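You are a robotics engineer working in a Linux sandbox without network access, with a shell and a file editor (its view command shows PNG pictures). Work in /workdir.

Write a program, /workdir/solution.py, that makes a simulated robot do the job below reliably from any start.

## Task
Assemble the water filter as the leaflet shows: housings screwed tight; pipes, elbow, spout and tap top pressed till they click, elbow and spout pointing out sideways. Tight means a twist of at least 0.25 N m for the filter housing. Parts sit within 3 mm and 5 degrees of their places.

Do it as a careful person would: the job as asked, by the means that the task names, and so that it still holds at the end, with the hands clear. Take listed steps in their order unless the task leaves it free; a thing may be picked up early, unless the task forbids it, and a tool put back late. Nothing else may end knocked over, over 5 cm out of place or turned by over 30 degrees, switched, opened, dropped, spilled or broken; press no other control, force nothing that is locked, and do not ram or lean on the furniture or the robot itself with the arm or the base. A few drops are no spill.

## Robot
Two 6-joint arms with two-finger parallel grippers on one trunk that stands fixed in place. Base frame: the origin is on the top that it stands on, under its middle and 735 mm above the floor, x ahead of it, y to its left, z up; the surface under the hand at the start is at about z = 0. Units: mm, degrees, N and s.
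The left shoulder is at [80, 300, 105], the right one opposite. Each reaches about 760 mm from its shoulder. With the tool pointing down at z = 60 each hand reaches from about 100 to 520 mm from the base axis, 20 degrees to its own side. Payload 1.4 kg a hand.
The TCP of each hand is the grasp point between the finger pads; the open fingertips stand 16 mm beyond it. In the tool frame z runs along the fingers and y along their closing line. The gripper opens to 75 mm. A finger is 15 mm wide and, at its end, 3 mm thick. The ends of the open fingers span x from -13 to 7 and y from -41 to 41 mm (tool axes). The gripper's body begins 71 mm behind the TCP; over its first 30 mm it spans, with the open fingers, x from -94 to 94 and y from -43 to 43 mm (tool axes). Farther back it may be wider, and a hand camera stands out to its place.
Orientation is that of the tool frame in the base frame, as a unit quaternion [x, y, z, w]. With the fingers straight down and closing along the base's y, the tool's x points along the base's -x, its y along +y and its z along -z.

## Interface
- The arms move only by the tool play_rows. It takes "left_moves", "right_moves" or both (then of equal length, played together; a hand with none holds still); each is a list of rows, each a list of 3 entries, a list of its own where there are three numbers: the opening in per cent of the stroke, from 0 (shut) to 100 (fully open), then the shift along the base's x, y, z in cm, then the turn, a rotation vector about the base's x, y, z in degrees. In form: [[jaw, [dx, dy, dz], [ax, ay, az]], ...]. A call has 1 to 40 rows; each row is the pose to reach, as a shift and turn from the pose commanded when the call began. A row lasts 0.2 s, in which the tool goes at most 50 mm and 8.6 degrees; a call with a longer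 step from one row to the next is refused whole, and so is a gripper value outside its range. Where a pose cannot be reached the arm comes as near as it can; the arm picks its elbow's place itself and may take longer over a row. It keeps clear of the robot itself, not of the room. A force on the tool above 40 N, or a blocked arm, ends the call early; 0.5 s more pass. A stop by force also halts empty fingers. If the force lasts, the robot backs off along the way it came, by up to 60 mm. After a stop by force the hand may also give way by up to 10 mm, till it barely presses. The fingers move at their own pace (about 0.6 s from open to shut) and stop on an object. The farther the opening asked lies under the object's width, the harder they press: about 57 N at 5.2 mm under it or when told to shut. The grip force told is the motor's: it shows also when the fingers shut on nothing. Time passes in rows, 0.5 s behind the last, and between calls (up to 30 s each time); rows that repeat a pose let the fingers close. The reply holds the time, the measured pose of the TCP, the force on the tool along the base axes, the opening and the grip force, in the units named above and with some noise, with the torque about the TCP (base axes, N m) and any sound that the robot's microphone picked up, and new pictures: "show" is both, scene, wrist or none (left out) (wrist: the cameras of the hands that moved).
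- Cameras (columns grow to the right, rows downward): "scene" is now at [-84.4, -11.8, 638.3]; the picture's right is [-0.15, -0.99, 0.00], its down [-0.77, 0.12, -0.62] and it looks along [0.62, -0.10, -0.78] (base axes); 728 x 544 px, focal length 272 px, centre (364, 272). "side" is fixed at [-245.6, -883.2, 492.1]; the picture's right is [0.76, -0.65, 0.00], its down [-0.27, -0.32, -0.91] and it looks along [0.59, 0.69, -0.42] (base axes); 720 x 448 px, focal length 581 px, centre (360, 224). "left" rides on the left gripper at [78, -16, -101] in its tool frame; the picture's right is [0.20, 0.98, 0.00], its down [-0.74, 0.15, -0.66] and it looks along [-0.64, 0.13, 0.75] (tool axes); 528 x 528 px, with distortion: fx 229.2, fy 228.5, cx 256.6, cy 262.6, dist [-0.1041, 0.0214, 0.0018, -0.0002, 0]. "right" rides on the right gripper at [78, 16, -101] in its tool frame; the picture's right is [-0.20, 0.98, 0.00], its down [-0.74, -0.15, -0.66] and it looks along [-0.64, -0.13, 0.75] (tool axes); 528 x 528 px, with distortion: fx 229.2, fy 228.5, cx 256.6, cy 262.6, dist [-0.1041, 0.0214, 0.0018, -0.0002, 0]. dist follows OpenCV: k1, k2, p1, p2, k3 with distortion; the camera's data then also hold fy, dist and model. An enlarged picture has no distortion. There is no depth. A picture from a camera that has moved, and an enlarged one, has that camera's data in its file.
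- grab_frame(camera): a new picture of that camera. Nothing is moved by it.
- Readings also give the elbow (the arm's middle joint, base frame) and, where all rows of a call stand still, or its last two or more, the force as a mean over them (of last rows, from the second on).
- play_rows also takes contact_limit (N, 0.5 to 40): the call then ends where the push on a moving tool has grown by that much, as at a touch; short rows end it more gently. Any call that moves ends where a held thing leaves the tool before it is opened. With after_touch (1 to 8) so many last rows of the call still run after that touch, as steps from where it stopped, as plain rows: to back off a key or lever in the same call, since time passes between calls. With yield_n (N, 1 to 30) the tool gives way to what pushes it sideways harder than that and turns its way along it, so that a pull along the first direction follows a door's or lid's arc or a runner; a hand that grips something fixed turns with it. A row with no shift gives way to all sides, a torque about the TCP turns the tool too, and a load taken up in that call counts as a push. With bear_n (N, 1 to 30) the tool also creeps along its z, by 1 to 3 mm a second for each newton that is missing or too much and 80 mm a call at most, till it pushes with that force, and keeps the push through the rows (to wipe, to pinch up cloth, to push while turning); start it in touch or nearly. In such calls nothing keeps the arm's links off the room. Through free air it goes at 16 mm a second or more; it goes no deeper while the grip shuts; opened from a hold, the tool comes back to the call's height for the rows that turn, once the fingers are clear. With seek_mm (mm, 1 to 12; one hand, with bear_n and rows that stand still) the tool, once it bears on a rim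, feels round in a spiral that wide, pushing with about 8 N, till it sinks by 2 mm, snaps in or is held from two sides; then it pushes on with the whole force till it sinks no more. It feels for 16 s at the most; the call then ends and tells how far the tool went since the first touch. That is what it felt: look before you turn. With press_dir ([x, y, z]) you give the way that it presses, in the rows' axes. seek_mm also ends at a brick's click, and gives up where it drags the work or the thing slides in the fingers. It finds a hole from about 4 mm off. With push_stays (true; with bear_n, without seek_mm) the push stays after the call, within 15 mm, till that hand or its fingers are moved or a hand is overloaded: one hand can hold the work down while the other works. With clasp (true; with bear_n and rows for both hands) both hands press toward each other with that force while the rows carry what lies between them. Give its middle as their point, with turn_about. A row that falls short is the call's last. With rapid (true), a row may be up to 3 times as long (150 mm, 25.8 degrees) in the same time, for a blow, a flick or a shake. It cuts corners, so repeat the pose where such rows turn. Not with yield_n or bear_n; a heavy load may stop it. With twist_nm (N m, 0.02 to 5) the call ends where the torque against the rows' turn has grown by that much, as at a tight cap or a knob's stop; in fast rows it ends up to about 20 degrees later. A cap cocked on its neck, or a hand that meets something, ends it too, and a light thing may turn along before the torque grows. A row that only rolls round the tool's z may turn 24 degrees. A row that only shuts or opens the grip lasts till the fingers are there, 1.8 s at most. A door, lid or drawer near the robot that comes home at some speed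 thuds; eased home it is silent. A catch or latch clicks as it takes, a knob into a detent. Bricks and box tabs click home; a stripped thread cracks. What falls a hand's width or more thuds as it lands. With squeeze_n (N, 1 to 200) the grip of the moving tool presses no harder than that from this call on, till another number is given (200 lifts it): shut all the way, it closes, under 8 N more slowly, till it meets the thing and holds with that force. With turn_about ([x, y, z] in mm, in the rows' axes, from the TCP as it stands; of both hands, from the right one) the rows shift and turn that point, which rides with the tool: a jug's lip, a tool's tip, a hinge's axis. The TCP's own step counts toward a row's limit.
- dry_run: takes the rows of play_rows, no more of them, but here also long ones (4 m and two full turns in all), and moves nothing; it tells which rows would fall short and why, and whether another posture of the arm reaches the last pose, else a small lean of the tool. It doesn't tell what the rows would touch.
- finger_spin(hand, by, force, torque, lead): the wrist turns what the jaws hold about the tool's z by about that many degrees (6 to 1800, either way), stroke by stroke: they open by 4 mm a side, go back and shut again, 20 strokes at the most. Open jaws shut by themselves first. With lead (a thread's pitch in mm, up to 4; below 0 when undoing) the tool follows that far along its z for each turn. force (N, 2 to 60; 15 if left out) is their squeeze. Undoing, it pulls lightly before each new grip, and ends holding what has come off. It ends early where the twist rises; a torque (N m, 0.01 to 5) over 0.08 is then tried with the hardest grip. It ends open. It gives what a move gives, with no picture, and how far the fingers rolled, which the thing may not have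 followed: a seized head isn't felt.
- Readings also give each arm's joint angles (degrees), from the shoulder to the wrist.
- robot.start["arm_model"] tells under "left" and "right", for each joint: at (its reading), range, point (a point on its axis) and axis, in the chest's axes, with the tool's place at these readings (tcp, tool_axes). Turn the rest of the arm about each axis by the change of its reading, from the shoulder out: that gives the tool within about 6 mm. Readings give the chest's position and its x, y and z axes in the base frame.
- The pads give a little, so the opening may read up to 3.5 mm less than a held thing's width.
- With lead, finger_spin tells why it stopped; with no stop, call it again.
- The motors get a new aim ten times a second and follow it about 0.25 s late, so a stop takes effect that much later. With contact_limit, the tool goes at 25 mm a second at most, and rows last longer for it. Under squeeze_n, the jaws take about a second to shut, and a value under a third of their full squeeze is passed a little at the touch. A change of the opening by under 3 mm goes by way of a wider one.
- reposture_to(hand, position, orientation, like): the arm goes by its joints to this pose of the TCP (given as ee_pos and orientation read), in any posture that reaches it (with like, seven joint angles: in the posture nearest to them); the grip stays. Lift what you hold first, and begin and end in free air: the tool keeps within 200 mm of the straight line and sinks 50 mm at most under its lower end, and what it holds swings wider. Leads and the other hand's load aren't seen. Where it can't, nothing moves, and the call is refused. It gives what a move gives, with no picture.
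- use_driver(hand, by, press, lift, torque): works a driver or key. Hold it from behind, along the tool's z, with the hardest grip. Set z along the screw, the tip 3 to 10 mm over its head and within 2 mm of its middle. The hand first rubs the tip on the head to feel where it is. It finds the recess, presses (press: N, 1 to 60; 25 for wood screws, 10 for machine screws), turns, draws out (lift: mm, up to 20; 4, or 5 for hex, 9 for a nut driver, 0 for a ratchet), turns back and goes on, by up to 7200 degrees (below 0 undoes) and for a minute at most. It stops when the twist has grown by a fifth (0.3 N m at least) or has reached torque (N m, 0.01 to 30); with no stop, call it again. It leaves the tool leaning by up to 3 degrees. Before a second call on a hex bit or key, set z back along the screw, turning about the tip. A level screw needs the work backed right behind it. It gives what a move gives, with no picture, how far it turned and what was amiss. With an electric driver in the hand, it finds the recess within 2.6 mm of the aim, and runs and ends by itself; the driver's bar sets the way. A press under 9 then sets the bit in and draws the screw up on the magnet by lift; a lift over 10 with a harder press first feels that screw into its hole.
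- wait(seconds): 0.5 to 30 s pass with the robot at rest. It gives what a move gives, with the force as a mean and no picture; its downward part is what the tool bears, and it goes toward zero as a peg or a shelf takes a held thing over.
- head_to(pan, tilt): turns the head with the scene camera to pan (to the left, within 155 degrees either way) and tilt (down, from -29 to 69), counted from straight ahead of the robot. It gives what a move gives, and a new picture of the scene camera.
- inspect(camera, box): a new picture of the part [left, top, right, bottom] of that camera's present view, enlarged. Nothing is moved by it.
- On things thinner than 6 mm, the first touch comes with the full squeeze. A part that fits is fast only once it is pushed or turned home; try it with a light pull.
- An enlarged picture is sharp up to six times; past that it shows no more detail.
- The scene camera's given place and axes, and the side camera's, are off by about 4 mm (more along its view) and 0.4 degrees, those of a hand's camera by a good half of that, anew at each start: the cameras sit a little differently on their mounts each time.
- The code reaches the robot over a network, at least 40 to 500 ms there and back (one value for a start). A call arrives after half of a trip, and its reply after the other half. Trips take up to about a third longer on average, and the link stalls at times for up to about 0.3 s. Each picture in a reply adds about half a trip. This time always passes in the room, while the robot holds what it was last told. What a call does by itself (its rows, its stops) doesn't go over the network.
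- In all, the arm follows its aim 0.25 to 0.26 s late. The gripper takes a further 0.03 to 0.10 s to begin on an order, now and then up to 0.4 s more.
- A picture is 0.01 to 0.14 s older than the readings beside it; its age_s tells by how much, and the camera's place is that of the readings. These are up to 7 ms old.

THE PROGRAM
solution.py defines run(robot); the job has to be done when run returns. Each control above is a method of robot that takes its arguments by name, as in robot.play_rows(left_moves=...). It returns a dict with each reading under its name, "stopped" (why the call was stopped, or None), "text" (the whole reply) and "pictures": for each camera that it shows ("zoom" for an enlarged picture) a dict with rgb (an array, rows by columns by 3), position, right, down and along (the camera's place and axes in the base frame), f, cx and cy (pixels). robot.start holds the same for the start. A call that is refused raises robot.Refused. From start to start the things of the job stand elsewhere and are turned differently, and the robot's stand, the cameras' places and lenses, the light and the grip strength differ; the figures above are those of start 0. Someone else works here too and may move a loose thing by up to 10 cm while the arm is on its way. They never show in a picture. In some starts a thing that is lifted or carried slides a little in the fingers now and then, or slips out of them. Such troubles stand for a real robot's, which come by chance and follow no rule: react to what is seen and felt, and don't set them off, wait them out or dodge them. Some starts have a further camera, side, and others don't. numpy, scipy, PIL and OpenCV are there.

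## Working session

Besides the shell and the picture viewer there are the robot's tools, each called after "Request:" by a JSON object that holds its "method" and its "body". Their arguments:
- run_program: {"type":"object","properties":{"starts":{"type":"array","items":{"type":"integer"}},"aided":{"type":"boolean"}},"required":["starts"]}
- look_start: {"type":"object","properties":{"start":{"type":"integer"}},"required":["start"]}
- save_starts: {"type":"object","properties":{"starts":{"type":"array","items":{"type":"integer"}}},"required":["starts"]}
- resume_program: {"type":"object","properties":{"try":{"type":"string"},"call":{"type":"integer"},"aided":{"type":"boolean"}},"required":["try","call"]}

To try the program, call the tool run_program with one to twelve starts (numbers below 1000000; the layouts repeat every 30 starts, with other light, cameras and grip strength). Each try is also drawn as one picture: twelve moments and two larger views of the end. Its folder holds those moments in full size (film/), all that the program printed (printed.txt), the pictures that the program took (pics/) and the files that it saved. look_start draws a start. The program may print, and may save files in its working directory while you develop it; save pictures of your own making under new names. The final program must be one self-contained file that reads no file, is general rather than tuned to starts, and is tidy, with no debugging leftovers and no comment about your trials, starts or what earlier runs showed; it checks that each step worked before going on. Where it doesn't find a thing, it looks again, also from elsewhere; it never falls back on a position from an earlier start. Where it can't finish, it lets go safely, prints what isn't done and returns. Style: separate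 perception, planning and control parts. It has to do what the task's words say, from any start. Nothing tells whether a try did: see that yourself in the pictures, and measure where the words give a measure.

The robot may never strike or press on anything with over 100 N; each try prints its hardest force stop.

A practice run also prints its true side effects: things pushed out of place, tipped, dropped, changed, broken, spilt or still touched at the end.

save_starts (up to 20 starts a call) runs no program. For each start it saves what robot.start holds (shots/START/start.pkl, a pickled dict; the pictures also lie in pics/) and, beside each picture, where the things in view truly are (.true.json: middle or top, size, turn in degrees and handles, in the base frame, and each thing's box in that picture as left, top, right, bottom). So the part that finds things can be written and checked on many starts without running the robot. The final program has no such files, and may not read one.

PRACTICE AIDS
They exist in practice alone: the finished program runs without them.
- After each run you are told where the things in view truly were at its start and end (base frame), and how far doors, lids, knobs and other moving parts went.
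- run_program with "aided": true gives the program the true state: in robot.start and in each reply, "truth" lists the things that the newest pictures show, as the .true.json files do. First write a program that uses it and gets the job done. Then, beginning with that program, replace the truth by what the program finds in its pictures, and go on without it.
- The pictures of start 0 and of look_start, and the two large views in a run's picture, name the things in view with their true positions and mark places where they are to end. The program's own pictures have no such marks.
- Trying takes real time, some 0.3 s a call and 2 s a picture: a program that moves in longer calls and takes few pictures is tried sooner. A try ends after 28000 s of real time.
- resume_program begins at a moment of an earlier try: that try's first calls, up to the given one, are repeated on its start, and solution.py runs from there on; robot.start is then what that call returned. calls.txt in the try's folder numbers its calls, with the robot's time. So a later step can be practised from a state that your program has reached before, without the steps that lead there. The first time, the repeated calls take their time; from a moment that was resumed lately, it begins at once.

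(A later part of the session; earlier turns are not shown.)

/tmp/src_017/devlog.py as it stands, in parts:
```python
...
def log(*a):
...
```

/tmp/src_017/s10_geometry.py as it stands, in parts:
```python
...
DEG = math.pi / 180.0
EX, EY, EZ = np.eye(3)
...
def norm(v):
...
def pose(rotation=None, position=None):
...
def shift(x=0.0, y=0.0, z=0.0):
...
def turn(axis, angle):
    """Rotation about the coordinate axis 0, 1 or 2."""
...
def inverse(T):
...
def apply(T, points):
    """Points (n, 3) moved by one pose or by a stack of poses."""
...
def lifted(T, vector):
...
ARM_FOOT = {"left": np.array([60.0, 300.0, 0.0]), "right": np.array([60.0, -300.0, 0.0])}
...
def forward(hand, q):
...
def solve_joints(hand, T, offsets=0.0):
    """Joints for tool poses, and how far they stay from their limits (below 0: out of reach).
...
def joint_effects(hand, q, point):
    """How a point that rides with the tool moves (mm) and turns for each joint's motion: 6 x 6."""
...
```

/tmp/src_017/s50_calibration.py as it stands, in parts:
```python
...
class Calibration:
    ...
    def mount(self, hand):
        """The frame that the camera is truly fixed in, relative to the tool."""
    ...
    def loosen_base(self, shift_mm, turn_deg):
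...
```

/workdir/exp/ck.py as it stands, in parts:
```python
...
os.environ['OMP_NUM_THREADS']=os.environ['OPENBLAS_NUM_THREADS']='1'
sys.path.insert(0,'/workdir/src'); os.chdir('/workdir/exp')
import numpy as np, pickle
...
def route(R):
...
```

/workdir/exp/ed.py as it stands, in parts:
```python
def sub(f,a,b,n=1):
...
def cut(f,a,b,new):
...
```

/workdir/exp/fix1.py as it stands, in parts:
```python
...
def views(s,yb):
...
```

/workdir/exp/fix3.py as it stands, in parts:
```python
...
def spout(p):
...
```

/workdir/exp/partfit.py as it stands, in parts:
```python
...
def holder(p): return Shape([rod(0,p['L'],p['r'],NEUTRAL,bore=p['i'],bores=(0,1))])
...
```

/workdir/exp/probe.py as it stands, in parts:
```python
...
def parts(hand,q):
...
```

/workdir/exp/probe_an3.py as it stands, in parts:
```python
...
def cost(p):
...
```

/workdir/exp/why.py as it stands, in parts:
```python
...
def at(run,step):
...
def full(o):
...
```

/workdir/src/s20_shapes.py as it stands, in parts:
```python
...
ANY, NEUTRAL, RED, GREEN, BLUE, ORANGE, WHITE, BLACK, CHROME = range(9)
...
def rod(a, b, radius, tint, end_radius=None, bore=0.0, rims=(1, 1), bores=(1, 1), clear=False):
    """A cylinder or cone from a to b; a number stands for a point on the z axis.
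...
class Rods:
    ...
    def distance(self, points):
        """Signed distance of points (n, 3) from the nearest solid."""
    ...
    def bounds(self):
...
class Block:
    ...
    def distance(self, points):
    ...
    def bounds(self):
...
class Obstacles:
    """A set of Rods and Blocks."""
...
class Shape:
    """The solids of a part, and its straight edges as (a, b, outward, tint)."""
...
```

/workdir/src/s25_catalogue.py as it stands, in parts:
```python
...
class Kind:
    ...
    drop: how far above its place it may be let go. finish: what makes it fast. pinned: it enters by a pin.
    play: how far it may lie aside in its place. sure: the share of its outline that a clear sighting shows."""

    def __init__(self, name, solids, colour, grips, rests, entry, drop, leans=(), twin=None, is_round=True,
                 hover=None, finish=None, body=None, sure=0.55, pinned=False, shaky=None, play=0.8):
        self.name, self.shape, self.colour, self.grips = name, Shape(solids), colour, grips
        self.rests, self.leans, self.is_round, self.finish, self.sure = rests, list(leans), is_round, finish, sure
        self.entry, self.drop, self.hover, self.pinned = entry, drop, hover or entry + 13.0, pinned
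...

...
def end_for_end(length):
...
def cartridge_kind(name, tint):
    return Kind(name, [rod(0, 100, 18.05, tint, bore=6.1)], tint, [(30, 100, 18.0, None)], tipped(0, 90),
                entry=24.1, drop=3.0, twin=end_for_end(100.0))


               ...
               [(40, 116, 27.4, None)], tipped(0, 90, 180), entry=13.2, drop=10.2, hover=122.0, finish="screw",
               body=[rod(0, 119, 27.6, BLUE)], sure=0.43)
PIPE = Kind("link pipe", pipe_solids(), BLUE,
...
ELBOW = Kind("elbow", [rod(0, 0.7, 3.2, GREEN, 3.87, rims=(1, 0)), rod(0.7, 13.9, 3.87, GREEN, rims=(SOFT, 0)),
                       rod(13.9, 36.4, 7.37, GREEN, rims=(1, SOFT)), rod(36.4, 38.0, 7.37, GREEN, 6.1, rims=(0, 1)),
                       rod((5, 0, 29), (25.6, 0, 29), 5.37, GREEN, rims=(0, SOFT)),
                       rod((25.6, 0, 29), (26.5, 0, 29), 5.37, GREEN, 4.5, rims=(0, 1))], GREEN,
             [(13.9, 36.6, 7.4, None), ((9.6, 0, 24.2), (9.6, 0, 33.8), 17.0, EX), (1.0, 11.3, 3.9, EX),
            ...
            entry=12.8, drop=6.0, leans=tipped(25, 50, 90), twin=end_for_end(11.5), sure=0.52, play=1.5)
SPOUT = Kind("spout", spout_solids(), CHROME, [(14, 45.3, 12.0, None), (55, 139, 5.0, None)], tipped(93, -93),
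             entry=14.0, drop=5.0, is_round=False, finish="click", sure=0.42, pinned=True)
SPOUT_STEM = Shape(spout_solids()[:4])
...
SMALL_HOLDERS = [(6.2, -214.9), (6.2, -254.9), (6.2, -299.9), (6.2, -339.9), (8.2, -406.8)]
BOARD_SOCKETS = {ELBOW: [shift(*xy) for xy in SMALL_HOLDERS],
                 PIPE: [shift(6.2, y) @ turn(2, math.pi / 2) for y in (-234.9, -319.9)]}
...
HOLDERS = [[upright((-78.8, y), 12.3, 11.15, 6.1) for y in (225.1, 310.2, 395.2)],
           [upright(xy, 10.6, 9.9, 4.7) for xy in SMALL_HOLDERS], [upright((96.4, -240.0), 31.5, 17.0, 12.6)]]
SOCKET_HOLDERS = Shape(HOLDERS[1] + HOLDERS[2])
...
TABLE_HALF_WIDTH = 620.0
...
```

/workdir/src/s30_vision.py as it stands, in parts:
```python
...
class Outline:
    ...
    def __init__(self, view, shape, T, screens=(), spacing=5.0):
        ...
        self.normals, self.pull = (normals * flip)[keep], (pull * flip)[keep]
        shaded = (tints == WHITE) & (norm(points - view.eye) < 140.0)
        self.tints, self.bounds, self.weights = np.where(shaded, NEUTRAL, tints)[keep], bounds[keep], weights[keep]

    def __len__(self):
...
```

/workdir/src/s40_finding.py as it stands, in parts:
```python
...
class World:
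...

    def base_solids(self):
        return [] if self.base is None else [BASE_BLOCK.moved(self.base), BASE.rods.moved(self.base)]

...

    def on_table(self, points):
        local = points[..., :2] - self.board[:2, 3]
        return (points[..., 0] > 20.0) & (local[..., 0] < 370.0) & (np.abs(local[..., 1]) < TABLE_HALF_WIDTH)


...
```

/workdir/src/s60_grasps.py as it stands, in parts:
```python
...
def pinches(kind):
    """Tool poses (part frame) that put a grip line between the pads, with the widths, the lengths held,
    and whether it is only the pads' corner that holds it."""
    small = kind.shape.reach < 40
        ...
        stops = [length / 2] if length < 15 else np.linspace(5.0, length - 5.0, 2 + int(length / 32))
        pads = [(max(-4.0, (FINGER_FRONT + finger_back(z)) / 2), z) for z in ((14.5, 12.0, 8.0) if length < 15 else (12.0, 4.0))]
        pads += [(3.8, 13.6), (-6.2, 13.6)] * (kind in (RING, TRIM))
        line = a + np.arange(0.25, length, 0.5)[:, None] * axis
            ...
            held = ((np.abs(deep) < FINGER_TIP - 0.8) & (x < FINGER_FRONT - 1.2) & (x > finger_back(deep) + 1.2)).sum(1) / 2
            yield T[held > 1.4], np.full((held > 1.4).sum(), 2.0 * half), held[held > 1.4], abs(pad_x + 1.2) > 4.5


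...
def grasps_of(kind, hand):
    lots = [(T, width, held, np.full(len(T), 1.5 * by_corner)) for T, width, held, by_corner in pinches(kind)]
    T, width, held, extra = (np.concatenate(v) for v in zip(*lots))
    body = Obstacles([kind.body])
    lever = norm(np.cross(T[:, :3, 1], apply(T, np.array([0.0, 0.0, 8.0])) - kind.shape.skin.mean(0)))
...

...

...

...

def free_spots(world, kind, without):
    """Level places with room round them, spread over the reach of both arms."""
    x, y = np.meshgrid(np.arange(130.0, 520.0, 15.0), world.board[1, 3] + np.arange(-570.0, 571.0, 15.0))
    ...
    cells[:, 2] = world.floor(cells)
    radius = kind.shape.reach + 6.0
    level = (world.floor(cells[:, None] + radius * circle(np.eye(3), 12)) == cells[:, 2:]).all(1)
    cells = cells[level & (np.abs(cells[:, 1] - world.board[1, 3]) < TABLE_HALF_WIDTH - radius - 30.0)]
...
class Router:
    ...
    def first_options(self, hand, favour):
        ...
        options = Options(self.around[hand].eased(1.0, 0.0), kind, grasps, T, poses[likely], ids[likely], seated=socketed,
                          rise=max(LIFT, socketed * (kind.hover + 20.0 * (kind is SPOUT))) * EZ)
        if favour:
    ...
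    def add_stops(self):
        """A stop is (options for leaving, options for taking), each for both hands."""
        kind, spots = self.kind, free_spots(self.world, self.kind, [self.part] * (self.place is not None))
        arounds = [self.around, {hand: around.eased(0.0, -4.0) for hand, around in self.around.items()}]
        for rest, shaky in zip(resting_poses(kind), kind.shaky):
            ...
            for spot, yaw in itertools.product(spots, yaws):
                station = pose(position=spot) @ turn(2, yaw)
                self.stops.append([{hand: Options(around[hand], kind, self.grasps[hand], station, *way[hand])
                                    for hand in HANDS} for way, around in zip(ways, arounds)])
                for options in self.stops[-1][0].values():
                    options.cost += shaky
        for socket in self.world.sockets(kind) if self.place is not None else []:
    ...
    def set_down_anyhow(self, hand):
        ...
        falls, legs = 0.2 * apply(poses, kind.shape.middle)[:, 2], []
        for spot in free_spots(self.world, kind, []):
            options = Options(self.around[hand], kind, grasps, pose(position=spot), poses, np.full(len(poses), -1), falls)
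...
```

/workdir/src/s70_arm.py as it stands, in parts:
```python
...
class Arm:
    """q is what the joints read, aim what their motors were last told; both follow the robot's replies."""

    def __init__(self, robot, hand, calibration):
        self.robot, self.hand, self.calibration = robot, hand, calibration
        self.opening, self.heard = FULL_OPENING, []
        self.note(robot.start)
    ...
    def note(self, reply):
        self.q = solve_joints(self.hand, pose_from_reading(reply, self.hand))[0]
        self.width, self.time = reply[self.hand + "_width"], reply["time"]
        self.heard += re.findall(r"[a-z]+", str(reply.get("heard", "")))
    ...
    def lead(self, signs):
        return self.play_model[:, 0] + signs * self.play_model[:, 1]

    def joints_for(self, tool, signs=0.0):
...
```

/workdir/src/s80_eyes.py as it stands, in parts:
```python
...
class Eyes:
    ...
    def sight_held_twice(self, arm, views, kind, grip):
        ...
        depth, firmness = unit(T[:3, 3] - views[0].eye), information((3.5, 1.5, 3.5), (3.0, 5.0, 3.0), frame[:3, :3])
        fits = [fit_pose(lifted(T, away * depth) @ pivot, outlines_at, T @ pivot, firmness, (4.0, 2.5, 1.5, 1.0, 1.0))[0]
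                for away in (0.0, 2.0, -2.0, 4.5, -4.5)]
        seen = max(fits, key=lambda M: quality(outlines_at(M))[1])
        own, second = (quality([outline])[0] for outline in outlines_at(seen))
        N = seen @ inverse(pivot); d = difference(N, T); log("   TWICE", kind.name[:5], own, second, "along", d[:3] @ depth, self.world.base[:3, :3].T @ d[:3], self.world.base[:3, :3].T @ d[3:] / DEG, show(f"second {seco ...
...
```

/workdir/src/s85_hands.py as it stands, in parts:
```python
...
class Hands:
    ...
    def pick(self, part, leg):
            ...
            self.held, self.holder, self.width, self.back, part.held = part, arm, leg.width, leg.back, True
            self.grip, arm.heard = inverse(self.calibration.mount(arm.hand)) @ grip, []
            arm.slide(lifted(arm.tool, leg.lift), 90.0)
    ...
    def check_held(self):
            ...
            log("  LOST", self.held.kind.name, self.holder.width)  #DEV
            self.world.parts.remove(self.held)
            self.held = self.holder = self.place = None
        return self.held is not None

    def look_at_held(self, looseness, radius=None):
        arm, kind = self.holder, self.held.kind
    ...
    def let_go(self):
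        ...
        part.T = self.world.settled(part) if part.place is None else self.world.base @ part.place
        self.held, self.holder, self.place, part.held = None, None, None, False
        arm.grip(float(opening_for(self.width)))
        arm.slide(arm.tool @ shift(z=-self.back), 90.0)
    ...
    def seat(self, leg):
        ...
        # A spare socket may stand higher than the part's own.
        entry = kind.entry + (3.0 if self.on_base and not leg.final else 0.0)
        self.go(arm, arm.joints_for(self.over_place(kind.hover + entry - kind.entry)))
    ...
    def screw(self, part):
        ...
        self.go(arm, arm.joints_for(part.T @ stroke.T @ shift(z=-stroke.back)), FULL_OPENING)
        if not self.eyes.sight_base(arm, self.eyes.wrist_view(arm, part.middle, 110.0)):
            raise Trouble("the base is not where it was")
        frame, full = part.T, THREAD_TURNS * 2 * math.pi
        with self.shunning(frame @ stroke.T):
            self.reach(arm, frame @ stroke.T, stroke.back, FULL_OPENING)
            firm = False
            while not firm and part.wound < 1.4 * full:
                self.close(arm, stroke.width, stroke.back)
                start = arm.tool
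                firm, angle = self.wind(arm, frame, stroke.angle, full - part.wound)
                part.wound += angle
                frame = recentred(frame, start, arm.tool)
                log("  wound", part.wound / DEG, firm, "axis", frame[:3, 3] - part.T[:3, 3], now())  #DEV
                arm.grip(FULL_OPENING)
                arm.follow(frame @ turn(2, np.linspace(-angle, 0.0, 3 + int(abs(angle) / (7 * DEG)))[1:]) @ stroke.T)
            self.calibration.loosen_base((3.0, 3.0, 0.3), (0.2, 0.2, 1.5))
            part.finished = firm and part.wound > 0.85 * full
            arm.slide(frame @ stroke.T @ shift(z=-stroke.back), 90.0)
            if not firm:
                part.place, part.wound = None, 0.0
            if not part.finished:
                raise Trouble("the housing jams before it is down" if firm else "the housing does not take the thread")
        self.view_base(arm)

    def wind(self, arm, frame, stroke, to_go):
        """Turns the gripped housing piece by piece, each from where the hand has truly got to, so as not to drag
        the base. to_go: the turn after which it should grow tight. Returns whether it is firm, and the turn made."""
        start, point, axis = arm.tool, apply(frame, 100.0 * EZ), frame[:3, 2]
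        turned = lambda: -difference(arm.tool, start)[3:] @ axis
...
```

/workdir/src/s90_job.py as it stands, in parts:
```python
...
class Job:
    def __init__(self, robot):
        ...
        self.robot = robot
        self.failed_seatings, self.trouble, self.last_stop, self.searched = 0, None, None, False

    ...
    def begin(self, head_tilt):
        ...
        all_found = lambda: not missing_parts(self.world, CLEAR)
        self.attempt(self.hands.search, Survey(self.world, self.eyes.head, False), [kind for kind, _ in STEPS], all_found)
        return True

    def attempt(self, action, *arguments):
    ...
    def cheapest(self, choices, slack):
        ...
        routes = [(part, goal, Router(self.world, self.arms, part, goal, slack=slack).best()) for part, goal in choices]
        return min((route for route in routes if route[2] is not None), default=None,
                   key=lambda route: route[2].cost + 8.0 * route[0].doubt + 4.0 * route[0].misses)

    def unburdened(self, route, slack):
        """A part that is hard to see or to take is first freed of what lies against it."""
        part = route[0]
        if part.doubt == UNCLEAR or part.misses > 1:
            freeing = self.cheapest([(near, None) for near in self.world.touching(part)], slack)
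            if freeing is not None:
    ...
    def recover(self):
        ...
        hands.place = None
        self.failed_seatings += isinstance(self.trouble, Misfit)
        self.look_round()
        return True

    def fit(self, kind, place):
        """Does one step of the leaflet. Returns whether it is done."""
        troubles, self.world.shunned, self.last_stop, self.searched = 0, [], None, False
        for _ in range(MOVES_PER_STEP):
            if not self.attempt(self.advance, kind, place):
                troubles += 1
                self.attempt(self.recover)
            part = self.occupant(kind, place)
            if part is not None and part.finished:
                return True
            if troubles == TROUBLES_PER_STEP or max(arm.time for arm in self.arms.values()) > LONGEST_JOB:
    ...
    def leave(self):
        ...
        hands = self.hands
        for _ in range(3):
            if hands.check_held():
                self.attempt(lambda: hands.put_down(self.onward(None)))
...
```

```bash
cd /workdir && cp -r src /tmp/src_019 && cat > /tmp/e1.py <<'EOF'
import sys; sys.path.insert(0,'/workdir/exp')
from ed import *
f='s25_catalogue.py'
sub(f,'''play: how far it may lie aside in its place. sure: the share of its outline that a clear sighting shows."""''',
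 '''play: how far it may lie aside in its place. sure: the share of its outline that a clear sighting shows.
    weight: in newtons, where it is enough to bend the arm."""''')
sub(f,"sure=0.55, pinned=False, shaky=None, play=0.8):","sure=0.55, pinned=False, shaky=None, play=0.8, weight=0.0):")
sub(f,"        self.name, self.shape, self.colour, self.grips = name, Shape(solids), colour, grips\n",
 "        self.name, self.shape, self.colour, self.grips, self.weight = name, Shape(solids), colour, grips, weight\n")
sub(f,"entry=24.1, drop=3.0, twin=end_for_end(100.0))","entry=24.1, drop=3.0, twin=end_for_end(100.0), weight=1.2)")
sub(f,"body=[rod(0, 119, 27.6, BLUE)], sure=0.43)","body=[rod(0, 119, 27.6, BLUE)], sure=0.43, weight=1.5)")
sub(f,"[(14, 45.3, 12.0, None), (55, 139, 5.0, None)]","[(22, 45.3, 12.0, None), (55, 96, 4.7, None)]")
sub(f,'''entry=14.0, drop=5.0, is_round=False, finish="click", sure=0.42, pinned=True)''','''entry=14.0, drop=5.0, hover=44.0, is_round=False, finish="click", sure=0.42, pinned=True, weight=1.7)''')
sub(f,"BOARD_SOCKETS = {ELBOW: [shift(*xy) for xy in SMALL_HOLDERS],","CUP = (96.4, -240.0)\nBOARD_SOCKETS = {ELBOW: [shift(*xy) for xy in SMALL_HOLDERS], SPOUT: [shift(*CUP)],")
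sub(f,"[upright((96.4, -240.0), 31.5, 17.0, 12.6)]","[upright(CUP, 31.5, 17.0, 12.6)]")
f='s60_grasps.py'
sub(f,'''with the widths, the lengths held,
    and whether it is only the pads' corner that holds it."""''','''with the widths, the lengths held,
    and a cost where only the pads' corner holds it, or only their end holds the heavy spout."""''')
sub(f,"        pads = [(max(-4.0, (FINGER_FRONT + finger_back(z)) / 2), z) for z in ((14.5, 12.0, 8.0) if length < 15 else (12.0, 4.0))]\n",
'''        depths = (14.5, 12.0, 8.0) if length < 15 else (11.0, 7.0, 3.0) if kind is SPOUT else (12.0, 4.0)
        pads = [(max(-4.0, (FINGER_FRONT + finger_back(z)) / 2), z) for z in depths]
''')
sub(f,"            yield T[held > 1.4], np.full((held > 1.4).sum(), 2.0 * half), held[held > 1.4], abs(pad_x + 1.2) > 4.5\n",
'''            count, weak = (held > 1.4).sum(), abs(pad_x + 1.2) > 4.5 or (kind is SPOUT and pad_z > 10.0)
            yield T[held > 1.4], np.full(count, 2.0 * half), held[held > 1.4], np.full(count, 1.5 * weak)
''')
sub(f,'''    lots = [(T, width, held, np.full(len(T), 1.5 * by_corner)) for T, width, held, by_corner in pinches(kind)]
    T, width, held, extra = (np.concatenate(v) for v in zip(*lots))
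''','''    T, width, held, extra = (np.concatenate(v) for v in zip(*pinches(kind)))
''')
sub(f,"rise=max(LIFT, socketed * (kind.hover + 20.0 * (kind is SPOUT))) * EZ)","rise=max(LIFT, socketed * kind.hover) * EZ)")
f='s70_arm.py'
sub(f,'''"""q is what the joints read, aim what their motors were last told; both follow the robot's replies."""''',
 '''"""q is what the joints read, aim what their motors were last told; both follow the robot's replies.
    payload: the weight of what the hand holds."""''')
sub(f,"self.opening, self.heard = FULL_OPENING, []","self.opening, self.heard, self.payload = FULL_OPENING, [], 0.0")
sub(f,"        return self.play_model[:, 0] + signs * self.play_model[:, 1]\n",
'''        return self.play_model[:, 0] + signs * self.play_model[:, 1] + self.payload * self.lead_per_newton
''')
sub(f,'''        self.width, self.time = reply''','''        self.lead_per_newton = self.strain(np.r_[EZ, 0, 0, 0], apply(forward(self.hand, self.q), 20.0 * EZ), self.q)
        self.width, self.time = reply''')
f='s85_hands.py'
sub(f,"self.grip, arm.heard = inverse(self.calibration.mount(arm.hand)) @ grip, []","self.grip, arm.heard, arm.payload = inverse(self.calibration.mount(arm.hand)) @ grip, [], part.kind.weight")
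sub(f,'''            self.world.parts.remove(self.held)
            self.held = self.holder = self.place = None
''','''            self.world.parts.remove(self.held)
            self.forget_held()
''')
sub(f,'''    def look_at_held(self''','''    def forget_held(self):
        self.held.held, self.holder.payload = False, 0.0
        self.held = self.holder = self.place = None

    def look_at_held(self''')
sub(f,"        self.held, self.holder, self.place, part.held = None, None, None, False\n","        self.forget_held()\n")
sub(f,'''        for _ in range(3):
            if norm(self.holder.glide(self.over_place(height, aside), run_up * EZ)[:3]) < 3.0:''','''        for allowed in (3.0, 3.0, 6.0):
            if norm(self.holder.glide(self.over_place(height, aside), run_up * EZ)[:3]) < allowed:''')
sub(f,"entry = kind.entry + (3.0 if self.on_base and not leg.final else 0.0)","entry = kind.entry + (3.0 if not leg.final and (self.on_base or kind is SPOUT) else 0.0)")
f='s30_vision.py'
sub(f,'''        shaded = (tints == WHITE) & (norm(points - view.eye) < 140.0)
        self.tints, self.bounds, self.weights = np.where(shaded, NEUTRAL, tints)[keep], bounds[keep], weights[keep]
''','''        in_shadow = np.select([tints == WHITE, tints == ORANGE], [NEUTRAL, ANY], tints)
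        tints = np.where(norm(points - view.eye) < 140.0, in_shadow, tints)
        self.tints, self.bounds, self.weights = tints[keep], bounds[keep], weights[keep]
''')
f='s80_eyes.py'
sub(f,'''        fits = [fit_pose(lifted(T, away * depth) @ pivot, outlines_at, T @ pivot, firmness, (4.0, 2.5, 1.5, 1.0, 1.0))[0]
                for away in (0.0, 2.0, -2.0, 4.5, -4.5)]
        seen = max(fits, key=lambda M: quality(outlines_at(M))[1])
''','''        fitted = lambda start: fit_pose(start @ pivot, outlines_at, T @ pivot, firmness, (4.0, 2.5, 1.5, 1.0, 1.0))[0]
        evidence = lambda M: quality(outlines_at(M))[1]
        seen = max((fitted(lifted(T, away * depth)) for away in (0.0, 2.0, -2.0, 4.5, -4.5)), key=evidence)
        if quality(outlines_at(seen)[1:])[0] < 0.8 * kind.sure:
            starts = [lifted(T, away * depth) for away in (7.5, -7.5, 11.0, -11.0)]
            seen = max([seen] + [fitted(start) for start in starts + [nudged_onto_edges(views[1], shape, T, screens, 12.0)]],
                       key=evidence)
''')
f='s40_finding.py'
sub(f,'''    def base_solids(self):''','''    def burdens(self, part):
        """The loose parts that would be lifted along with a part."""
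        swept = apply(part.T, part.kind.hull) + np.arange(0.0, 45.0, 3.0)[:, None, None] * EZ
        others = [near for near in self.loose() if near is not part and norm(near.middle - part.middle) < 200.0]
        gaps = [near.solid().distance(swept.reshape(-1, 3)).reshape(len(swept), -1).min(1) for near in others]
        return [near for near, gap in zip(others, gaps) if gap.min() < min(gap[0] - 1.0, -2.0)]

    def base_solids(self):''')
f='s90_job.py'
sub(f,'''        return min((route for route in routes if route[2] is not None), default=None,
                   key=lambda route: route[2].cost + 8.0 * route[0].doubt + 4.0 * route[0].misses)
''','''        cost = lambda part, _, leg: leg.cost + 8.0 * (part.doubt + len(self.world.burdens(part))) + 4.0 * part.misses
        return min((route for route in routes if route[2] is not None), default=None, key=lambda route: cost(*route))
''')
sub(f,'''        """A part that is hard to see or to take is first freed of what lies against it."""
        part = route[0]
''','''        """A part is first freed of what lies on it and, if it is hard to see or to take, of what lies against it."""
        part, world = route[0], self.world
        on_top = [(near, None) for near in world.burdens(part) if part not in world.burdens(near)]
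        freeing = self.cheapest(on_top, slack) or self.cheapest(on_top, slack + 2.0)
        if freeing is not None:
            log("  burden", freeing[0].kind.name, freeing[0].middle)  #DEV
            return freeing
''')
sub(f,"for near in self.world.touching(part)], slack)","for near in world.touching(part)], slack)")
EOF
python3 /tmp/e1.py && sed -n '/^def missing_parts/,/^def /p' src/s40_finding.py | head -12; cat exp/ck.py; cat exp/st3.py
```

```text
def missing_parts(world, doubt=UNCLEAR):
    """How many parts of each kind are not accounted for with at most some doubt, the most telling kinds first."""
    counts = {kind: sum(k is kind for k, _ in STEPS) - sum(part.kind is kind and part.doubt <= doubt for part in world.parts)
              for kind in (HOUSING, RESIN, RING, ELBOW, PIPE, TAP, SEDIMENT, CARBON, SPOUT, TRIM, GUIDE)}
    return {kind: count for kind, count in counts.items() if count > 0}
import os,sys
os.environ['OMP_NUM_THREADS']=os.environ['OPENBLAS_NUM_THREADS']='1'
sys.path.insert(0,'/workdir/src'); os.chdir('/workdir/exp')
import numpy as np, pickle
np.set_printoptions(precision=1,suppress=True,linewidth=170)
import s90_job as J
from s90_job import *
import devlog
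def load(path):
    g=vars(J); names=devlog._named(g)
    names.update({k:v for k,v in g.items() if isinstance(v,type)})
    class R: Refused=RuntimeError
    names['robot']=R(); names['none']={}
    class U(pickle.Unpickler):
        def persistent_load(s,k): return names[k]
        def find_class(s,m,n): return g[n] if n in g and isinstance(g[n],type) and 'numpy' not in m and 'scipy' not in m else super().find_class(m,n)
    job=U(open('/workdir/runs/'+path,'rb')).load(); W=job.world
    if not hasattr(W,'holders'):
        W.holders=W.board
        for p in W.parts: p.doubt=int(p.doubtful); p.misses=0
    return job
def route(R):
    leg=R.best()
    if leg is None: return 'NONE take=%s'%R.can_take()
    tables={(way,hand):np.array([stop[way][hand].by_grasp() for stop in R.stops]).reshape(-1,len(g)) for way in (0,1) for hand,g in R.grasps.items()}
    legs,cost=R.cheapest(tables); out=[f'{cost:.1f}']
    for hand,grasp,take,leave,_,_ in legs:
        d=lambda o:(lambda k:f"tilt{angle_between(o.tool(k)[:3,2],-EZ)/DEG:.0f} c{o.cost[k]:.1f} at{o.part_pose(k)[:3,3].round()} up{o.part_pose(k)[2,:3].round(1)}{'S' if o.seated else ''}")(o.best_for(grasp))
        g=R.grasps[hand]
        out.append(f"  {hand} w{g.width[grasp]:.0f} gc{g.cost[grasp]:.1f} z{g.T[grasp][:3,2].round(1)}: {d(take[0]) if take[0] is not None else ''} > {d(leave[0])}")
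    return '\n'.join(out)
import re,sys,glob,collections,numpy as np
np.set_printoptions(precision=2,suppress=True,linewidth=170)
num=lambda s:[float(x) for x in re.findall(r'-?\d+\.?\d*(?:e-?\d+)?',s)]
D=collections.defaultdict(list); N=collections.defaultdict(list)
for f in sorted(glob.glob(f'runs/{sys.argv[1]}_start*/log.txt')):
    L=open(f).read().split('\n'); kind=None
    for i,l in enumerate(L):
        if l.startswith('STEP'): kind=' '.join(l.split('[')[0].split()[2:])[-9:]
        if l.startswith('  onward') and 'final' in l:
            j=i+1
            while j<len(L) and not L[j].startswith('   glide') and not L[j].startswith(' TROUBLE'): j+=1
            if j<len(L) and L[j].startswith('   glide'):
                D[kind].append(num(L[j])); n=0
                while L[j].startswith(('   glide','   drift')): n+=L[j].startswith('   glide'); j+=1
                N[kind].append(n)
for k,v in D.items():
    v=np.array(v); print(k,len(v),'mean',v[:,:3].mean(0),'sd',v[:,:3].std(0),'|dq|',np.abs(v[:,3:]).mean(0),'glides',np.bincount(N[k]))
```

```bash
cd /workdir && cat > /tmp/e2.py <<'EOF'
import sys; sys.path.insert(0,'/workdir/exp')
from ed import *
f='s85_hands.py'
cut(f,"        if not self.eyes.sight_base(arm, self.eyes.wrist_view(arm, part.middle, 110.0)):","    def wind(",
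'''        if not self.eyes.sight_base(arm, self.eyes.wrist_view(arm, part.middle, 110.0)):
            self.view_base(arm)
            self.go(arm, arm.joints_for(part.T @ stroke.T @ shift(z=-stroke.back)), FULL_OPENING)
        frame, full = part.T, THREAD_TURNS * 2 * math.pi
        with self.shunning(frame @ stroke.T):
            self.reach(arm, frame @ stroke.T, stroke.back, FULL_OPENING)
            stalls = 0
            # Short of the thread's end, one firm stroke may be the arm's own friction: it takes three in a row.
            while stalls < (1 if part.wound > full - 8.0 * DEG else 3) and part.wound < 1.4 * full:
                self.close(arm, stroke.width, stroke.back)
                start = arm.tool
                firm, angle = self.wind(arm, frame, stroke.angle, full - part.wound)
                stalls = firm * (1 + stalls * (angle < 10.0 * DEG))
                part.wound += angle
                frame = recentred(frame, start, arm.tool)
                log("  wound", part.wound / DEG, firm, "axis", frame[:3, 3] - part.T[:3, 3], now())  #DEV
                arm.grip(FULL_OPENING)
                arm.follow(frame @ turn(2, np.linspace(-angle, 0.0, 3 + int(abs(angle) / (7 * DEG)))[1:]) @ stroke.T)
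            self.calibration.loosen_base((3.0, 3.0, 0.3), (0.2, 0.2, 1.5))
            part.finished = stalls > 0 and part.wound > 0.85 * full
            arm.slide(frame @ stroke.T @ shift(z=-stroke.back), 90.0)
            if not stalls:
                part.place, part.wound = None, 0.0
            if not part.finished:
                raise Trouble("the housing jams before it is down" if stalls else "the housing does not take the thread")
        self.view_base(arm)

''')
f='s90_job.py'
sub(f,'''        self.failed_seatings += isinstance(self.trouble, Misfit)
        self.look_round()
        return True
''','''        self.failed_seatings += isinstance(self.trouble, Misfit)
        self.look_round()
        if hands.held is None:
            self.account_for_parts()
        return True

    def account_for_parts(self):
        """Searches for parts that have gone missing: they might lie in the way."""
        missing = lambda: sum(missing_parts(self.world).values())
        allowed, self.never_found = self.never_found, missing()
        if missing() > allowed:
            self.hands.search(Survey(self.world, self.eyes.head, True), list(missing_parts(self.world)), lambda: missing() <= allowed)
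            self.never_found = missing()
''')
sub(f,"self.failed_seatings, self.trouble, self.last_stop, self.searched = 0, None, None, False","self.failed_seatings, self.never_found, self.trouble, self.last_stop, self.searched = 0, 0, None, None, False")
sub(f,"all_found)\n        return True","all_found)\n        self.never_found = sum(missing_parts(self.world).values())\n        return True")
EOF
python3 /tmp/e2.py && sed -n '/    def screw/,/    def wind/p' src/s85_hands.py | tail -5 && cd exp && cat > w4.py <<'EOF'
from why import *
import time
for h,pos in (('right',(380,-130,100)),('right',(300,-200,100)),('left',(380,0,120))):
    for tilt in (0,45):
        T=pose(position=np.array(pos,float))@turn(2,math.atan2(pos[1]-ARM_FOOT[h][1],pos[0]-ARM_FOOT[h][0]))@turn(1,math.pi-tilt*DEG)
        q=solve_joints(h,T)[0]; Jm=joint_effects(h,q,apply(T,20*EZ)); dq=Jm.T@np.r_[0,0,1e-3,0,0,0]/JOINT_STIFFNESS
        print(h,pos,tilt,(Jm@dq)[:3],dq/DEG)
for s in sys.argv[1:]:
    try: job=at('019_start'+s,16)
    except Exception as e: print(s,'none',e); continue
    W=job.world; kind,place=STEPS[16]
    print(s,'base',W.base[:2,3],round(math.atan2(W.base[1,0],W.base[0,0])/DEG),'cup',W.sockets(SPOUT)[1][:3,3])
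    for p in W.loose(kind):
        t=time.time(); R=Router(W,job.arms,p,W.base@place); print(' part',p.middle,'up',p.T[2,:3],route(R),f'{time.time()-t:.0f}s')
EOF
python3 w4.py 1 4 10 11 12 13 14 16 17 18 19
```

```text
            if not part.finished:
                raise Trouble("the housing jams before it is down" if stalls else "the housing does not take the thread")
        self.view_base(arm)

    def wind(self, arm, frame, stroke, to_go):
right (380, -130, 100) 0 [-0.3 -0.2  2.2] [ 0.  -0.2 -0.1  0.3 -0.   0. ]
right (380, -130, 100) 45 [4.2 2.2 5.9] [ 0.  -0.3 -0.3 -0.9  0.  -0. ]
right (300, -200, 100) 0 [-0.3 -0.1  1.4] [ 0.  -0.2 -0.1  0.3 -0.  -0. ]
right (300, -200, 100) 45 [4.2 1.7 5.2] [ 0.  -0.2 -0.3 -0.9  0.   0. ]
left (380, 0, 120) 0 [-0.4  0.3  2.7] [ 0.  -0.3 -0.1  0.2 -0.   0. ]
left (380, 0, 120) 45 [ 3.4 -3.1  6.7] [ 0.  -0.3 -0.3 -0.9 -0.   0. ]
1 base [356.7  98.7] -90 cup [ 451.5 -141.1   12. ]
 part [430.9 413.9  21.8] up [ 0.   1.  -0.1] 29.9
  left w9 gc2.1 z[-0. -1.  0.]: tilt3 c0.2 at[519. 442.  26.] up[ 0.   1.  -0.1] > tilt3 c0.3 at[233. 606.  14.] up[ 0.   1.  -0.1]
  left w9 gc2.1 z[ 0.  -0.9 -0.5]: tilt33 c0.8 at[233. 606.  14.] up[ 0.   1.  -0.1] > tilt60 c4.1 at[ 451. -141.   12.] up[-0. -0.  1.]S
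  right w9 gc2.1 z[ 0.   0.9 -0.5]: tilt60 c2.2 at[ 451. -141.   12.] up[-0. -0.  1.]S > tilt60 c2.2 at[386. -36.  46.] up[-0. -0.  1.]S 2s
4 base [346.7 -95.9] -90 cup [ 442.9 -336.6   12.8]
 part [ 367.5 -220.4   44.6] up [-0.8 -0.7 -0.1] NONE take=False 0s
10 base [356.4 101.7] -91 cup [ 450.6 -139.    12.1]
 part [509.6 127.4  21.3] up [-0.   1.  -0.1] 35.6
  left w9 gc3.7 z[-0.5 -0.8 -0.3]: tilt35 c2.1 at[448.  59.  27.] up[-0.   1.  -0.1] > tilt35 c1.8 at[233. 608.  14.] up[ 0.   1.  -0.1]
  left w9 gc2.1 z[ 0.  -0.9 -0.5]: tilt33 c0.8 at[233. 608.  14.] up[ 0.   1.  -0.1] > tilt60 c4.8 at[ 451. -139.   12.] up[0. 0. 1.]S
  right w9 gc2.1 z[ 0.   0.9 -0.5]: tilt60 c2.2 at[ 451. -139.   12.] up[0. 0. 1.]S > tilt59 c2.2 at[385. -34.  45.] up[-0. -0.  1.]S 1s
11 base [351.3   1.1] -90 cup [ 444.2 -240.7   12.2]
 part [ 393.1 -316.5   22.9] up [-0.   1.  -0.1] 37.2
  right w9 gc3.7 z[ 0.  -1.  -0.3]: tilt18 c1.4 at[ 433. -400.   28.] up[-0.   1.  -0.1] > tilt75 c3.8 at[ 444. -241.   12.] up[ 0. -0.  1.]S
  right w9 gc2.2 z[ 0.7 -0.4 -0.5]: tilt60 c2.0 at[ 444. -241.   12.] up[ 0. -0.  1.]S > tilt60 c2.0 at[ 444. -241.   12.] up[0. 0. 1.]S
  right w9 gc2.1 z[ 0.4  0.8 -0.5]: tilt60 c2.0 at[ 444. -241.   12.] up[0. 0. 1.]S > tilt60 c4.1 at[ 382. -134.   45.] up[ 0. -0.  1.]S 0s
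12 base [360.3 -90.6] -90 cup [ 454.6 -330.3   12. ]
 part [ 389.2 -389.5   21.6] up [-0.2  1.   0. ] 34.1
  right w9 gc3.7 z[-0.4 -0.8 -0.5]: tilt48 c0.2 at[ 480. -407.   24.] up[-0.2  1.   0. ] > tilt60 c2.3 at[ 455. -330.   12.] up[-0.  0.  1.]S
  right w9 gc1.8 z[-0.3  0.4 -0.9]: tilt30 c5.0 at[ 455. -330.   12.] up[-0.  0.  1.]S > tilt49 c2.2 at[ 218. -598.    8.] up[ 0.1 -1.   0.2]
  right w9 gc2.1 z[ 0.   0.9 -0.5]: tilt33 c0.8 at[ 218. -598.   14.] up[ 0.  -1.  -0.1] > tilt60 c2.0 at[ 390. -226.   48.] up[ 0. -0.  1.]S 1s
13 base [347.8   2.2] -90 cup [ 443.2 -238.9   12. ]
 part [ 467.4 -263.8   20.8] up [-0.  -1.  -0.1] 10.3
  right w9 gc3.7 z[-0.5  0.8 -0.3]: tilt35 c2.8 at[ 454. -173.   27.] up[-0.  -1.  -0.1] > tilt75 c3.8 at[ 379. -133.   46.] up[ 0. -0.  1.]S 0s
14 base [ 349.1 -102.7] -90 cup [ 444.6 -343.5   12. ]
 part [ 157.2 -396.8    9.7] up [-0. -1. -0.] 13.9
  right w24 gc1.8 z[0.  0.9 0.5]: tilt28 c0.2 at[ 172. -488.   14.] up[-0. -1. -0.] > tilt27 c0.1 at[ 218. -611.   14.] up[ 0.  -1.  -0.1]
  right w9 gc2.1 z[ 0.   0.9 -0.5]: tilt33 c0.8 at[ 218. -611.   14.] up[ 0.  -1.  -0.1] > tilt59 c2.0 at[ 379. -238.   46.] up[-0. -0.  1.]S 0s
16 base [349.9  51.4] -90 cup [ 444.6 -189.1   12.3]
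 part [500.7 126.7  21.2] up [-0.   1.  -0.1] 33.0
  left w24 gc2.7 z[ 0. -1. -0.]: tilt3 c1.2 at[438. 195.  27.] up[-0.   1.  -0.1] > tilt3 c0.5 at[218. 558.  14.] up[ 0.   1.  -0.1]
  left w9 gc2.1 z[ 0.  -0.9 -0.5]: tilt33 c0.8 at[218. 558.  14.] up[ 0.   1.  -0.1] > tilt60 c4.5 at[ 445. -189.   12.] up[-0. -0.  1.]S
  right w9 gc2.1 z[ 0.   0.9 -0.5]: tilt60 c3.3 at[ 445. -189.   12.] up[-0. -0.  1.]S > tilt59 c2.0 at[380. -84.  47.] up[-0. -0.  1.]S 1s
17 base [ 256.8 -127.2] -179 cup [ 445.2 -438.    12. ]
 part [ 299.3 -252.    20.9] up [-0.   1.  -0.1] 40.9
  right w9 gc3.8 z[ 0.5 -0.8 -0.3]: tilt35 c2.6 at[ 208. -263.   26.] up[-0.   1.  -0.1] > tilt75 c4.0 at[ 445. -438.   12.] up[-0. -0.  1.]S
  right w9 gc1.8 z[ 0.3  0.4 -0.9]: tilt30 c7.2 at[ 445. -438.   12.] up[-0. -0.  1.]S > tilt56 c2.2 at[483. 211.  22.] up[-0.1 -1.   0.1]
  left w9 gc2.1 z[ 0.   0.9 -0.5]: tilt33 c1.0 at[483. 209.  26.] up[ 0.  -1.  -0.1] > tilt60 c2.4 at[ 122. -160.   42.] up[-0. -0.  1.]S 1s
18 base [376.9  12.4] -89 cup [ 448.4 -239.    11.9]
 part [225.7  -0.   16.8] up [-0.4  0.9  0. ] 30.4
  right w9 gc2.1 z[ 0.  -0.9 -0.5]: tilt36 c0.0 at[302. -51.  25.] up[-0.4  0.9  0. ] > tilt60 c2.0 at[ 448. -239.   12.] up[-0.  0.  1.]S
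  right w9 gc2.2 z[ 0.9 -0.  -0.5]: tilt60 c2.0 at[ 448. -239.   12.] up[-0.  0.  1.]S > tilt60 c2.0 at[ 448. -239.   12.] up[-0. -0.  1.]S
  right w9 gc2.1 z[ 0.   0.9 -0.5]: tilt60 c2.0 at[ 448. -239.   12.] up[-0. -0.  1.]S > tilt60 c2.0 at[ 409. -122.   46.] up[ 0. -0.  1.]S 0s
19 base [346.1 -45. ] -90 cup [ 441.8 -285.4   12.7]
 part [ 484.4 -186.2   20.7] up [ 0.   1.  -0.1] 36.4
  right w9 gc3.7 z[-0.  -0.9 -0.5]: tilt33 c0.3 at[493. -94.  26.] up[ 0.   1.  -0.1] > tilt60 c2.2 at[ 442. -285.   13.] up[ 0. -0.  1.]S
  right w9 gc3.7 z[-0.3  0.4 -0.9]: tilt30 c6.5 at[ 442. -285.   13.] up[ 0. -0.  1.]S > tilt49 c1.2 at[ 193. -592.    8.] up[ 0.1 -1.   0.2]
  right w9 gc2.1 z[ 0.   0.9 -0.5]: tilt33 c0.8 at[ 193. -592.   14.] up[ 0.  -1.  -0.1] > tilt60 c2.0 at[ 376. -180.   46.] up[-0.  0.  1.]S 1s
```

```bash
cd /workdir && cat > exp/st4.py <<'EOF'
import re,sys,glob,collections,numpy as np
np.set_printoptions(precision=1,suppress=True,linewidth=170)
num=lambda s:[float(x) for x in re.findall(r'-?\d+\.?\d*(?:e-?\d+)?',s)]
D=collections.defaultdict(list)
for f in sorted(glob.glob(f'runs/{sys.argv[1]}_start*/log.txt')):
    L=open(f).read().split('\n'); kind=None
    for i,l in enumerate(L):
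        if l.startswith('STEP'): kind=' '.join(l.split('[')[0].split()[2:])[-9:]
        if l.startswith('  leg'): tilt=int(l.split('>')[1].split()[0])
        if l.startswith('  onward') and 'final' in l:
            j=i+1
            while j<len(L) and not L[j].startswith('   glide') and not L[j].startswith(' TROUBLE'): j+=1
            if j<len(L) and L[j].startswith('   glide'): D[kind].append([tilt]+num(L[j])[:3])
for k,v in D.items():
    v=np.array(v)
    print(k,[(lo,int(m.sum()),round(v[m,3].mean(),1),round(v[m,1].mean(),1)) for lo,hi in((0,12),(12,35),(35,55),(55,90)) for m in [(v[:,0]>=lo)&(v[:,0]<hi)] if m.any()])
EOF
python3 exp/st4.py 019 | sed 's/np.float64//g'
```

```text
seal ring [(0, 18, (-1.1), (0.2)), (12, 16, (-0.3), (-0.5)), (35, 8, (-2.5), (-0.2))]
cartridge [(12, 25, (-2.5), (-0.7)), (35, 7, (-3.6), (-0.8)), (55, 12, (-4.3), (-0.2))]
top guide [(12, 26, (-0.6), (-0.2)), (35, 10, (-1.2), (-0.0)), (55, 1, (-3.9), (-0.4))]
housing [(35, 35, (-3.4), (-1.6)), (55, 9, (-7.3), (-0.6))]
link pipe [(12, 15, (-0.4), (0.0)), (35, 10, (-0.6), (-0.3)), (55, 1, (-1.8), (-0.2))]
elbow [(0, 1, (0.8), (-0.9)), (12, 7, (-0.2), (-1.0)), (35, 4, (0.9), (-0.6)), (55, 1, (1.9), (-1.4))]
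trim ring [(0, 5, (-0.9), (-0.0)), (12, 6, (-2.0), (-0.6)), (35, 1, (-2.2), (0.2))]
tap top [(0, 7, (-0.9), (0.3)), (12, 3, (-0.1), (-0.0))]
spout [(55, 5, (-4.3), (-1.4))]
```

```bash
cd /workdir && cat > /tmp/e3.py <<'EOF'
import sys; sys.path.insert(0,'/workdir/exp')
from ed import *
f='s25_catalogue.py'
sub(f,"weight=1.2","weight=0.55"); sub(f,"weight=1.5","weight=0.7"); sub(f,"weight=1.7","weight=0.55")
f='s60_grasps.py'
sub(f,'''def free_spots(world, kind, without):
    """Level places with room round them, spread over the reach of both arms."""''','''def free_spots(world, radius, without):
    """Level places with room round them, spread over the reach of both arms."""''')
sub(f,"    radius = kind.shape.reach + 6.0\n","")
sub(f,'''        kind, spots = self.kind, free_spots(self.world, self.kind, [self.part] * (self.place is not None))
''','''        kind, world, without = self.kind, self.world, [self.part] * (self.place is not None)
        spots = free_spots(world, min(kind.shape.reach + 6.0, 56.0), without)
        things = Obstacles(solid for solid in world.obstacles(without).solids if solid not in world.floors)
''')
sub(f,'''                station = pose(position=spot) @ turn(2, yaw)
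''','''                station = pose(position=spot) @ turn(2, yaw)
                hull = apply(station @ rest, kind.hull)
                if things.gaps(hull).min() < 12.0 or np.ptp(world.floor(hull)) or not world.on_table(hull, 30.0).all():
                    continue
''')
sub(f,"for spot in free_spots(self.world, kind, []):","for spot in free_spots(self.world, kind.shape.reach + 6.0, []):")
f='s40_finding.py'
sub(f,"def on_table(self, points):","def on_table(self, points, margin=0.0):")
sub(f,"(np.abs(local[..., 1]) < TABLE_HALF_WIDTH)","(np.abs(local[..., 1]) < TABLE_HALF_WIDTH - margin)")
EOF
python3 /tmp/e3.py; grep -E "STEP|TROUBLE|FAILED|LOST|blocker|anyhow" runs/019_start17/log.txt | cut -c1-150 | sed 's/ cpu.*//' | head -70
```

```text
STEP 0 seal ring [call 62 t 159
STEP 1 seal ring [call 80 t 192
STEP 2 seal ring [call 97 t 222
STEP 3 white sediment cartridge [call 116 t 256
STEP 4 black carbon cartridge [call 134 t 293
STEP 5 orange resin cartridge [call 153 t 329
STEP 6 top guide [call 172 t 360
  LOST top guide 0.00
 TROUBLE the top guide has slipped out of the fingers [call 182 t 383
STEP 7 top guide [call 215 t 432
STEP 8 top guide [call 263 t 539
  blocker housing [539.6 212.3 73.0] 4.00 True
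 TROUBLE the housing is not to be seen in the fingers [call 270 t 562
 TROUBLE the left arm was stopped: stopped in row 6 (left hand): the arm was blocked (forearm on something outside); the commanded pose is now the mea
 TROUBLE the top guide cannot be brought to its place [call 309 t 617
 TROUBLE there is no way to bring the top guide to its place [call 324 t 639
 TROUBLE there is no way to bring the top guide to its place [call 339 t 654
 TROUBLE there is no way to bring the top guide to its place [call 354 t 670
 TROUBLE there is no way to bring the top guide to its place [call 369 t 690
 TROUBLE the top guide cannot be brought to its place [call 387 t 719
 TROUBLE there is no way to bring the top guide to its place [call 402 t 733
 TROUBLE the top guide cannot be brought to its place [call 417 t 750
 TROUBLE there is no way to bring the top guide to its place [call 432 t 770
FAILED 8
STEP 9 housing [call 478 t 866
STEP 10 housing [call 570 t 1065
STEP 11 housing [call 659 t 1258
 TROUBLE the right arm fell short of a pose [call 747 t 1448
STEP 12 link pipe [call 761 t 1461
STEP 13 link pipe [call 778 t 1498
 TROUBLE there is no free way for the right arm [call 785 t 1516
STEP 14 elbow [call 813 t 1554
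 TROUBLE there is no free way for the right arm [call 813 t 1554
STEP 15 trim ring [call 893 t 1753
 TROUBLE there is no way to bring the trim ring to its place [call 900 t 1770
 TROUBLE the trim ring is not where it was [call 956 t 1882
 TROUBLE the fingers did not close on the part [call 990 t 1953
 TROUBLE the trim ring is not where it was [call 1015 t 2001
FAILED 15
STEP 16 spout [call 1042 t 2058
 TROUBLE the right arm was stopped: stopped in row 20 (right hand): the held thing left the tool; the commanded pose is now the measured one [call 107
  LOST spout 0.10
 TROUBLE there is no way to bring the spout to its place [call 1103 t 2200
STEP 17 tap top [call 1172 t 2309
```

```bash
cd /workdir && awk '/^STEP 8 /,/^STEP 9 /' runs/019_start17/log.txt | grep -v -E "glide|look|sight|aligned|tiles" | cut -c1-210 | sed 's/ cpu.*//' | head -32; cd exp; python3 why.py 019_start17 8
```

```text
STEP 8 top guide [call 263 t 539
  blocker housing [539.6 212.3 73.0] 4.00 True
  leg left 8.15 stop tilt 45 > 45 w 54.80 at [539.6 212.3 73.0] [call 263 t 539
   examined housing (1.32) moved [0.36 2.49 -0.67] 0.26
   gripped 54.40 of 54.80
   slipped? (0.15 0.13 0.06 0.06 0.03 0.07 -0.05 -0.00)
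   held 0.15 [4.83 -0.87 2.40] [-0.19 2.83 0.23] #116
 TROUBLE the housing is not to be seen in the fingers [call 270 t 562
survey (hous[395,175,74]0.55 hous[537,62,73]0.52 elbo[376,-462,18]0.81 link[418,-684,17]0.71 link[180,-256,17]0.65 tap[436,-262,22]0.68 spou[299,-252,21]0.45 trim[702,-144,35]0.60 top[613,410,11]0.65) missing (
   slipped? (0.12 0.12 0.06 0.06 0.00 -0.01 -0.00 0.08)
   held 0.12 [5.79 -0.01 2.14] [-0.08 -0.46 0.11] #125
  onward 7.00 stop [145.0 71.6 0.00] [0.00 0.00 1.00]
   TEXT 285 (the left forearm leant on something, up to 10 N)
   slipped? (0.05 0.05 -0.01 -0.01 0.04 0.01 0.02 -0.02)
   held 0.05 [4.02 -1.87 -0.19] [-1.36 -2.64 1.34] #126
   drift [-0.71 1.81 2.36 -2.93 -3.03 0.94] [-0.60 1.70 1.92 -2.81 -2.99 0.89]
  leg left 18.36 stop tilt 38 > 53 w 32.00 at [613.2 409.7 11.3] [call 292 t 593
   TEXT 293 (the left forearm leant on something, up to 28 N stopped in row 6 (left hand): the arm was blocked (forearm on something outside); the commanded pose is now the measured one)
 TROUBLE the left arm was stopped: stopped in row 6 (left hand): the arm was blocked (forearm on something outside); the commanded pose is now the measured one [call 294 t 597
survey (hous[395,175,74]0.55 hous[537,62,73]0.52 elbo[376,-462,18]0.81 link[418,-684,17]0.71 link[180,-256,17]0.65 tap[436,-262,22]0.68 spou[299,-252,21]0.45 hous[137,61,60]0.48 trim[702,-144,35]0.60 top[613,41
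  leg left 22.46 stop tilt 38 > 47 w 32.00 at [613.2 409.7 11.3] [call 307 t 607
   examined top guide (1.13) moved [-2.09 2.78 2.21] 5.24
 TROUBLE the top guide cannot be brought to its place [call 309 t 617
survey (hous[395,175,74]0.55 hous[537,62,73]0.52 elbo[376,-462,18]0.81 link[418,-684,17]0.71 link[180,-256,17]0.65 tap[436,-262,22]0.68 spou[299,-252,21]0.45 hous[137,61,60]0.48 trim[702,-144,35]0.60 top[611,41
   examined top guide (1.37) moved [0.05 -1.72 0.05] 3.81
 TROUBLE there is no way to bring the top guide to its place [call 324 t 639
survey (hous[395,175,74]0.55 hous[537,62,73]0.52 elbo[376,-462,18]0.81 link[418,-684,17]0.71 link[180,-256,17]0.65 tap[436,-262,22]0.68 spou[299,-252,21]0.45 hous[137,61,60]0.48 trim[702,-144,35]0.60 top[611,41
   examined top guide (1.38) moved [0.44 2.02 -0.77] 5.85
 TROUBLE there is no way to bring the top guide to its place [call 339 t 654
survey (hous[395,175,74]0.55 hous[537,62,73]0.52 elbo[376,-462,18]0.81 link[418,-684,17]0.71 link[180,-256,17]0.65 tap[436,-262,22]0.68 spou[299,-252,21]0.45 hous[137,61,60]0.48 trim[702,-144,35]0.60 top[612,41
   examined top guide (1.31) moved [0.31 1.99 -0.14] 0.16
 TROUBLE there is no way to bring the top guide to its place [call 354 t 670
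base [ 262.4 -125.4   46.1] -175.57487580681914 place [ 203.  -158.2  135.1] yb -198.38701557287564
part [613.2 409.7  11.3] up [ 0. -0. -1.]
NONE take=False
   left first 248 0 
   left last 40 29 tilt 29..46 mincost 2.3
   right first 0 0 
   right last 150 93 tilt 1..46 mincost 0.7
```

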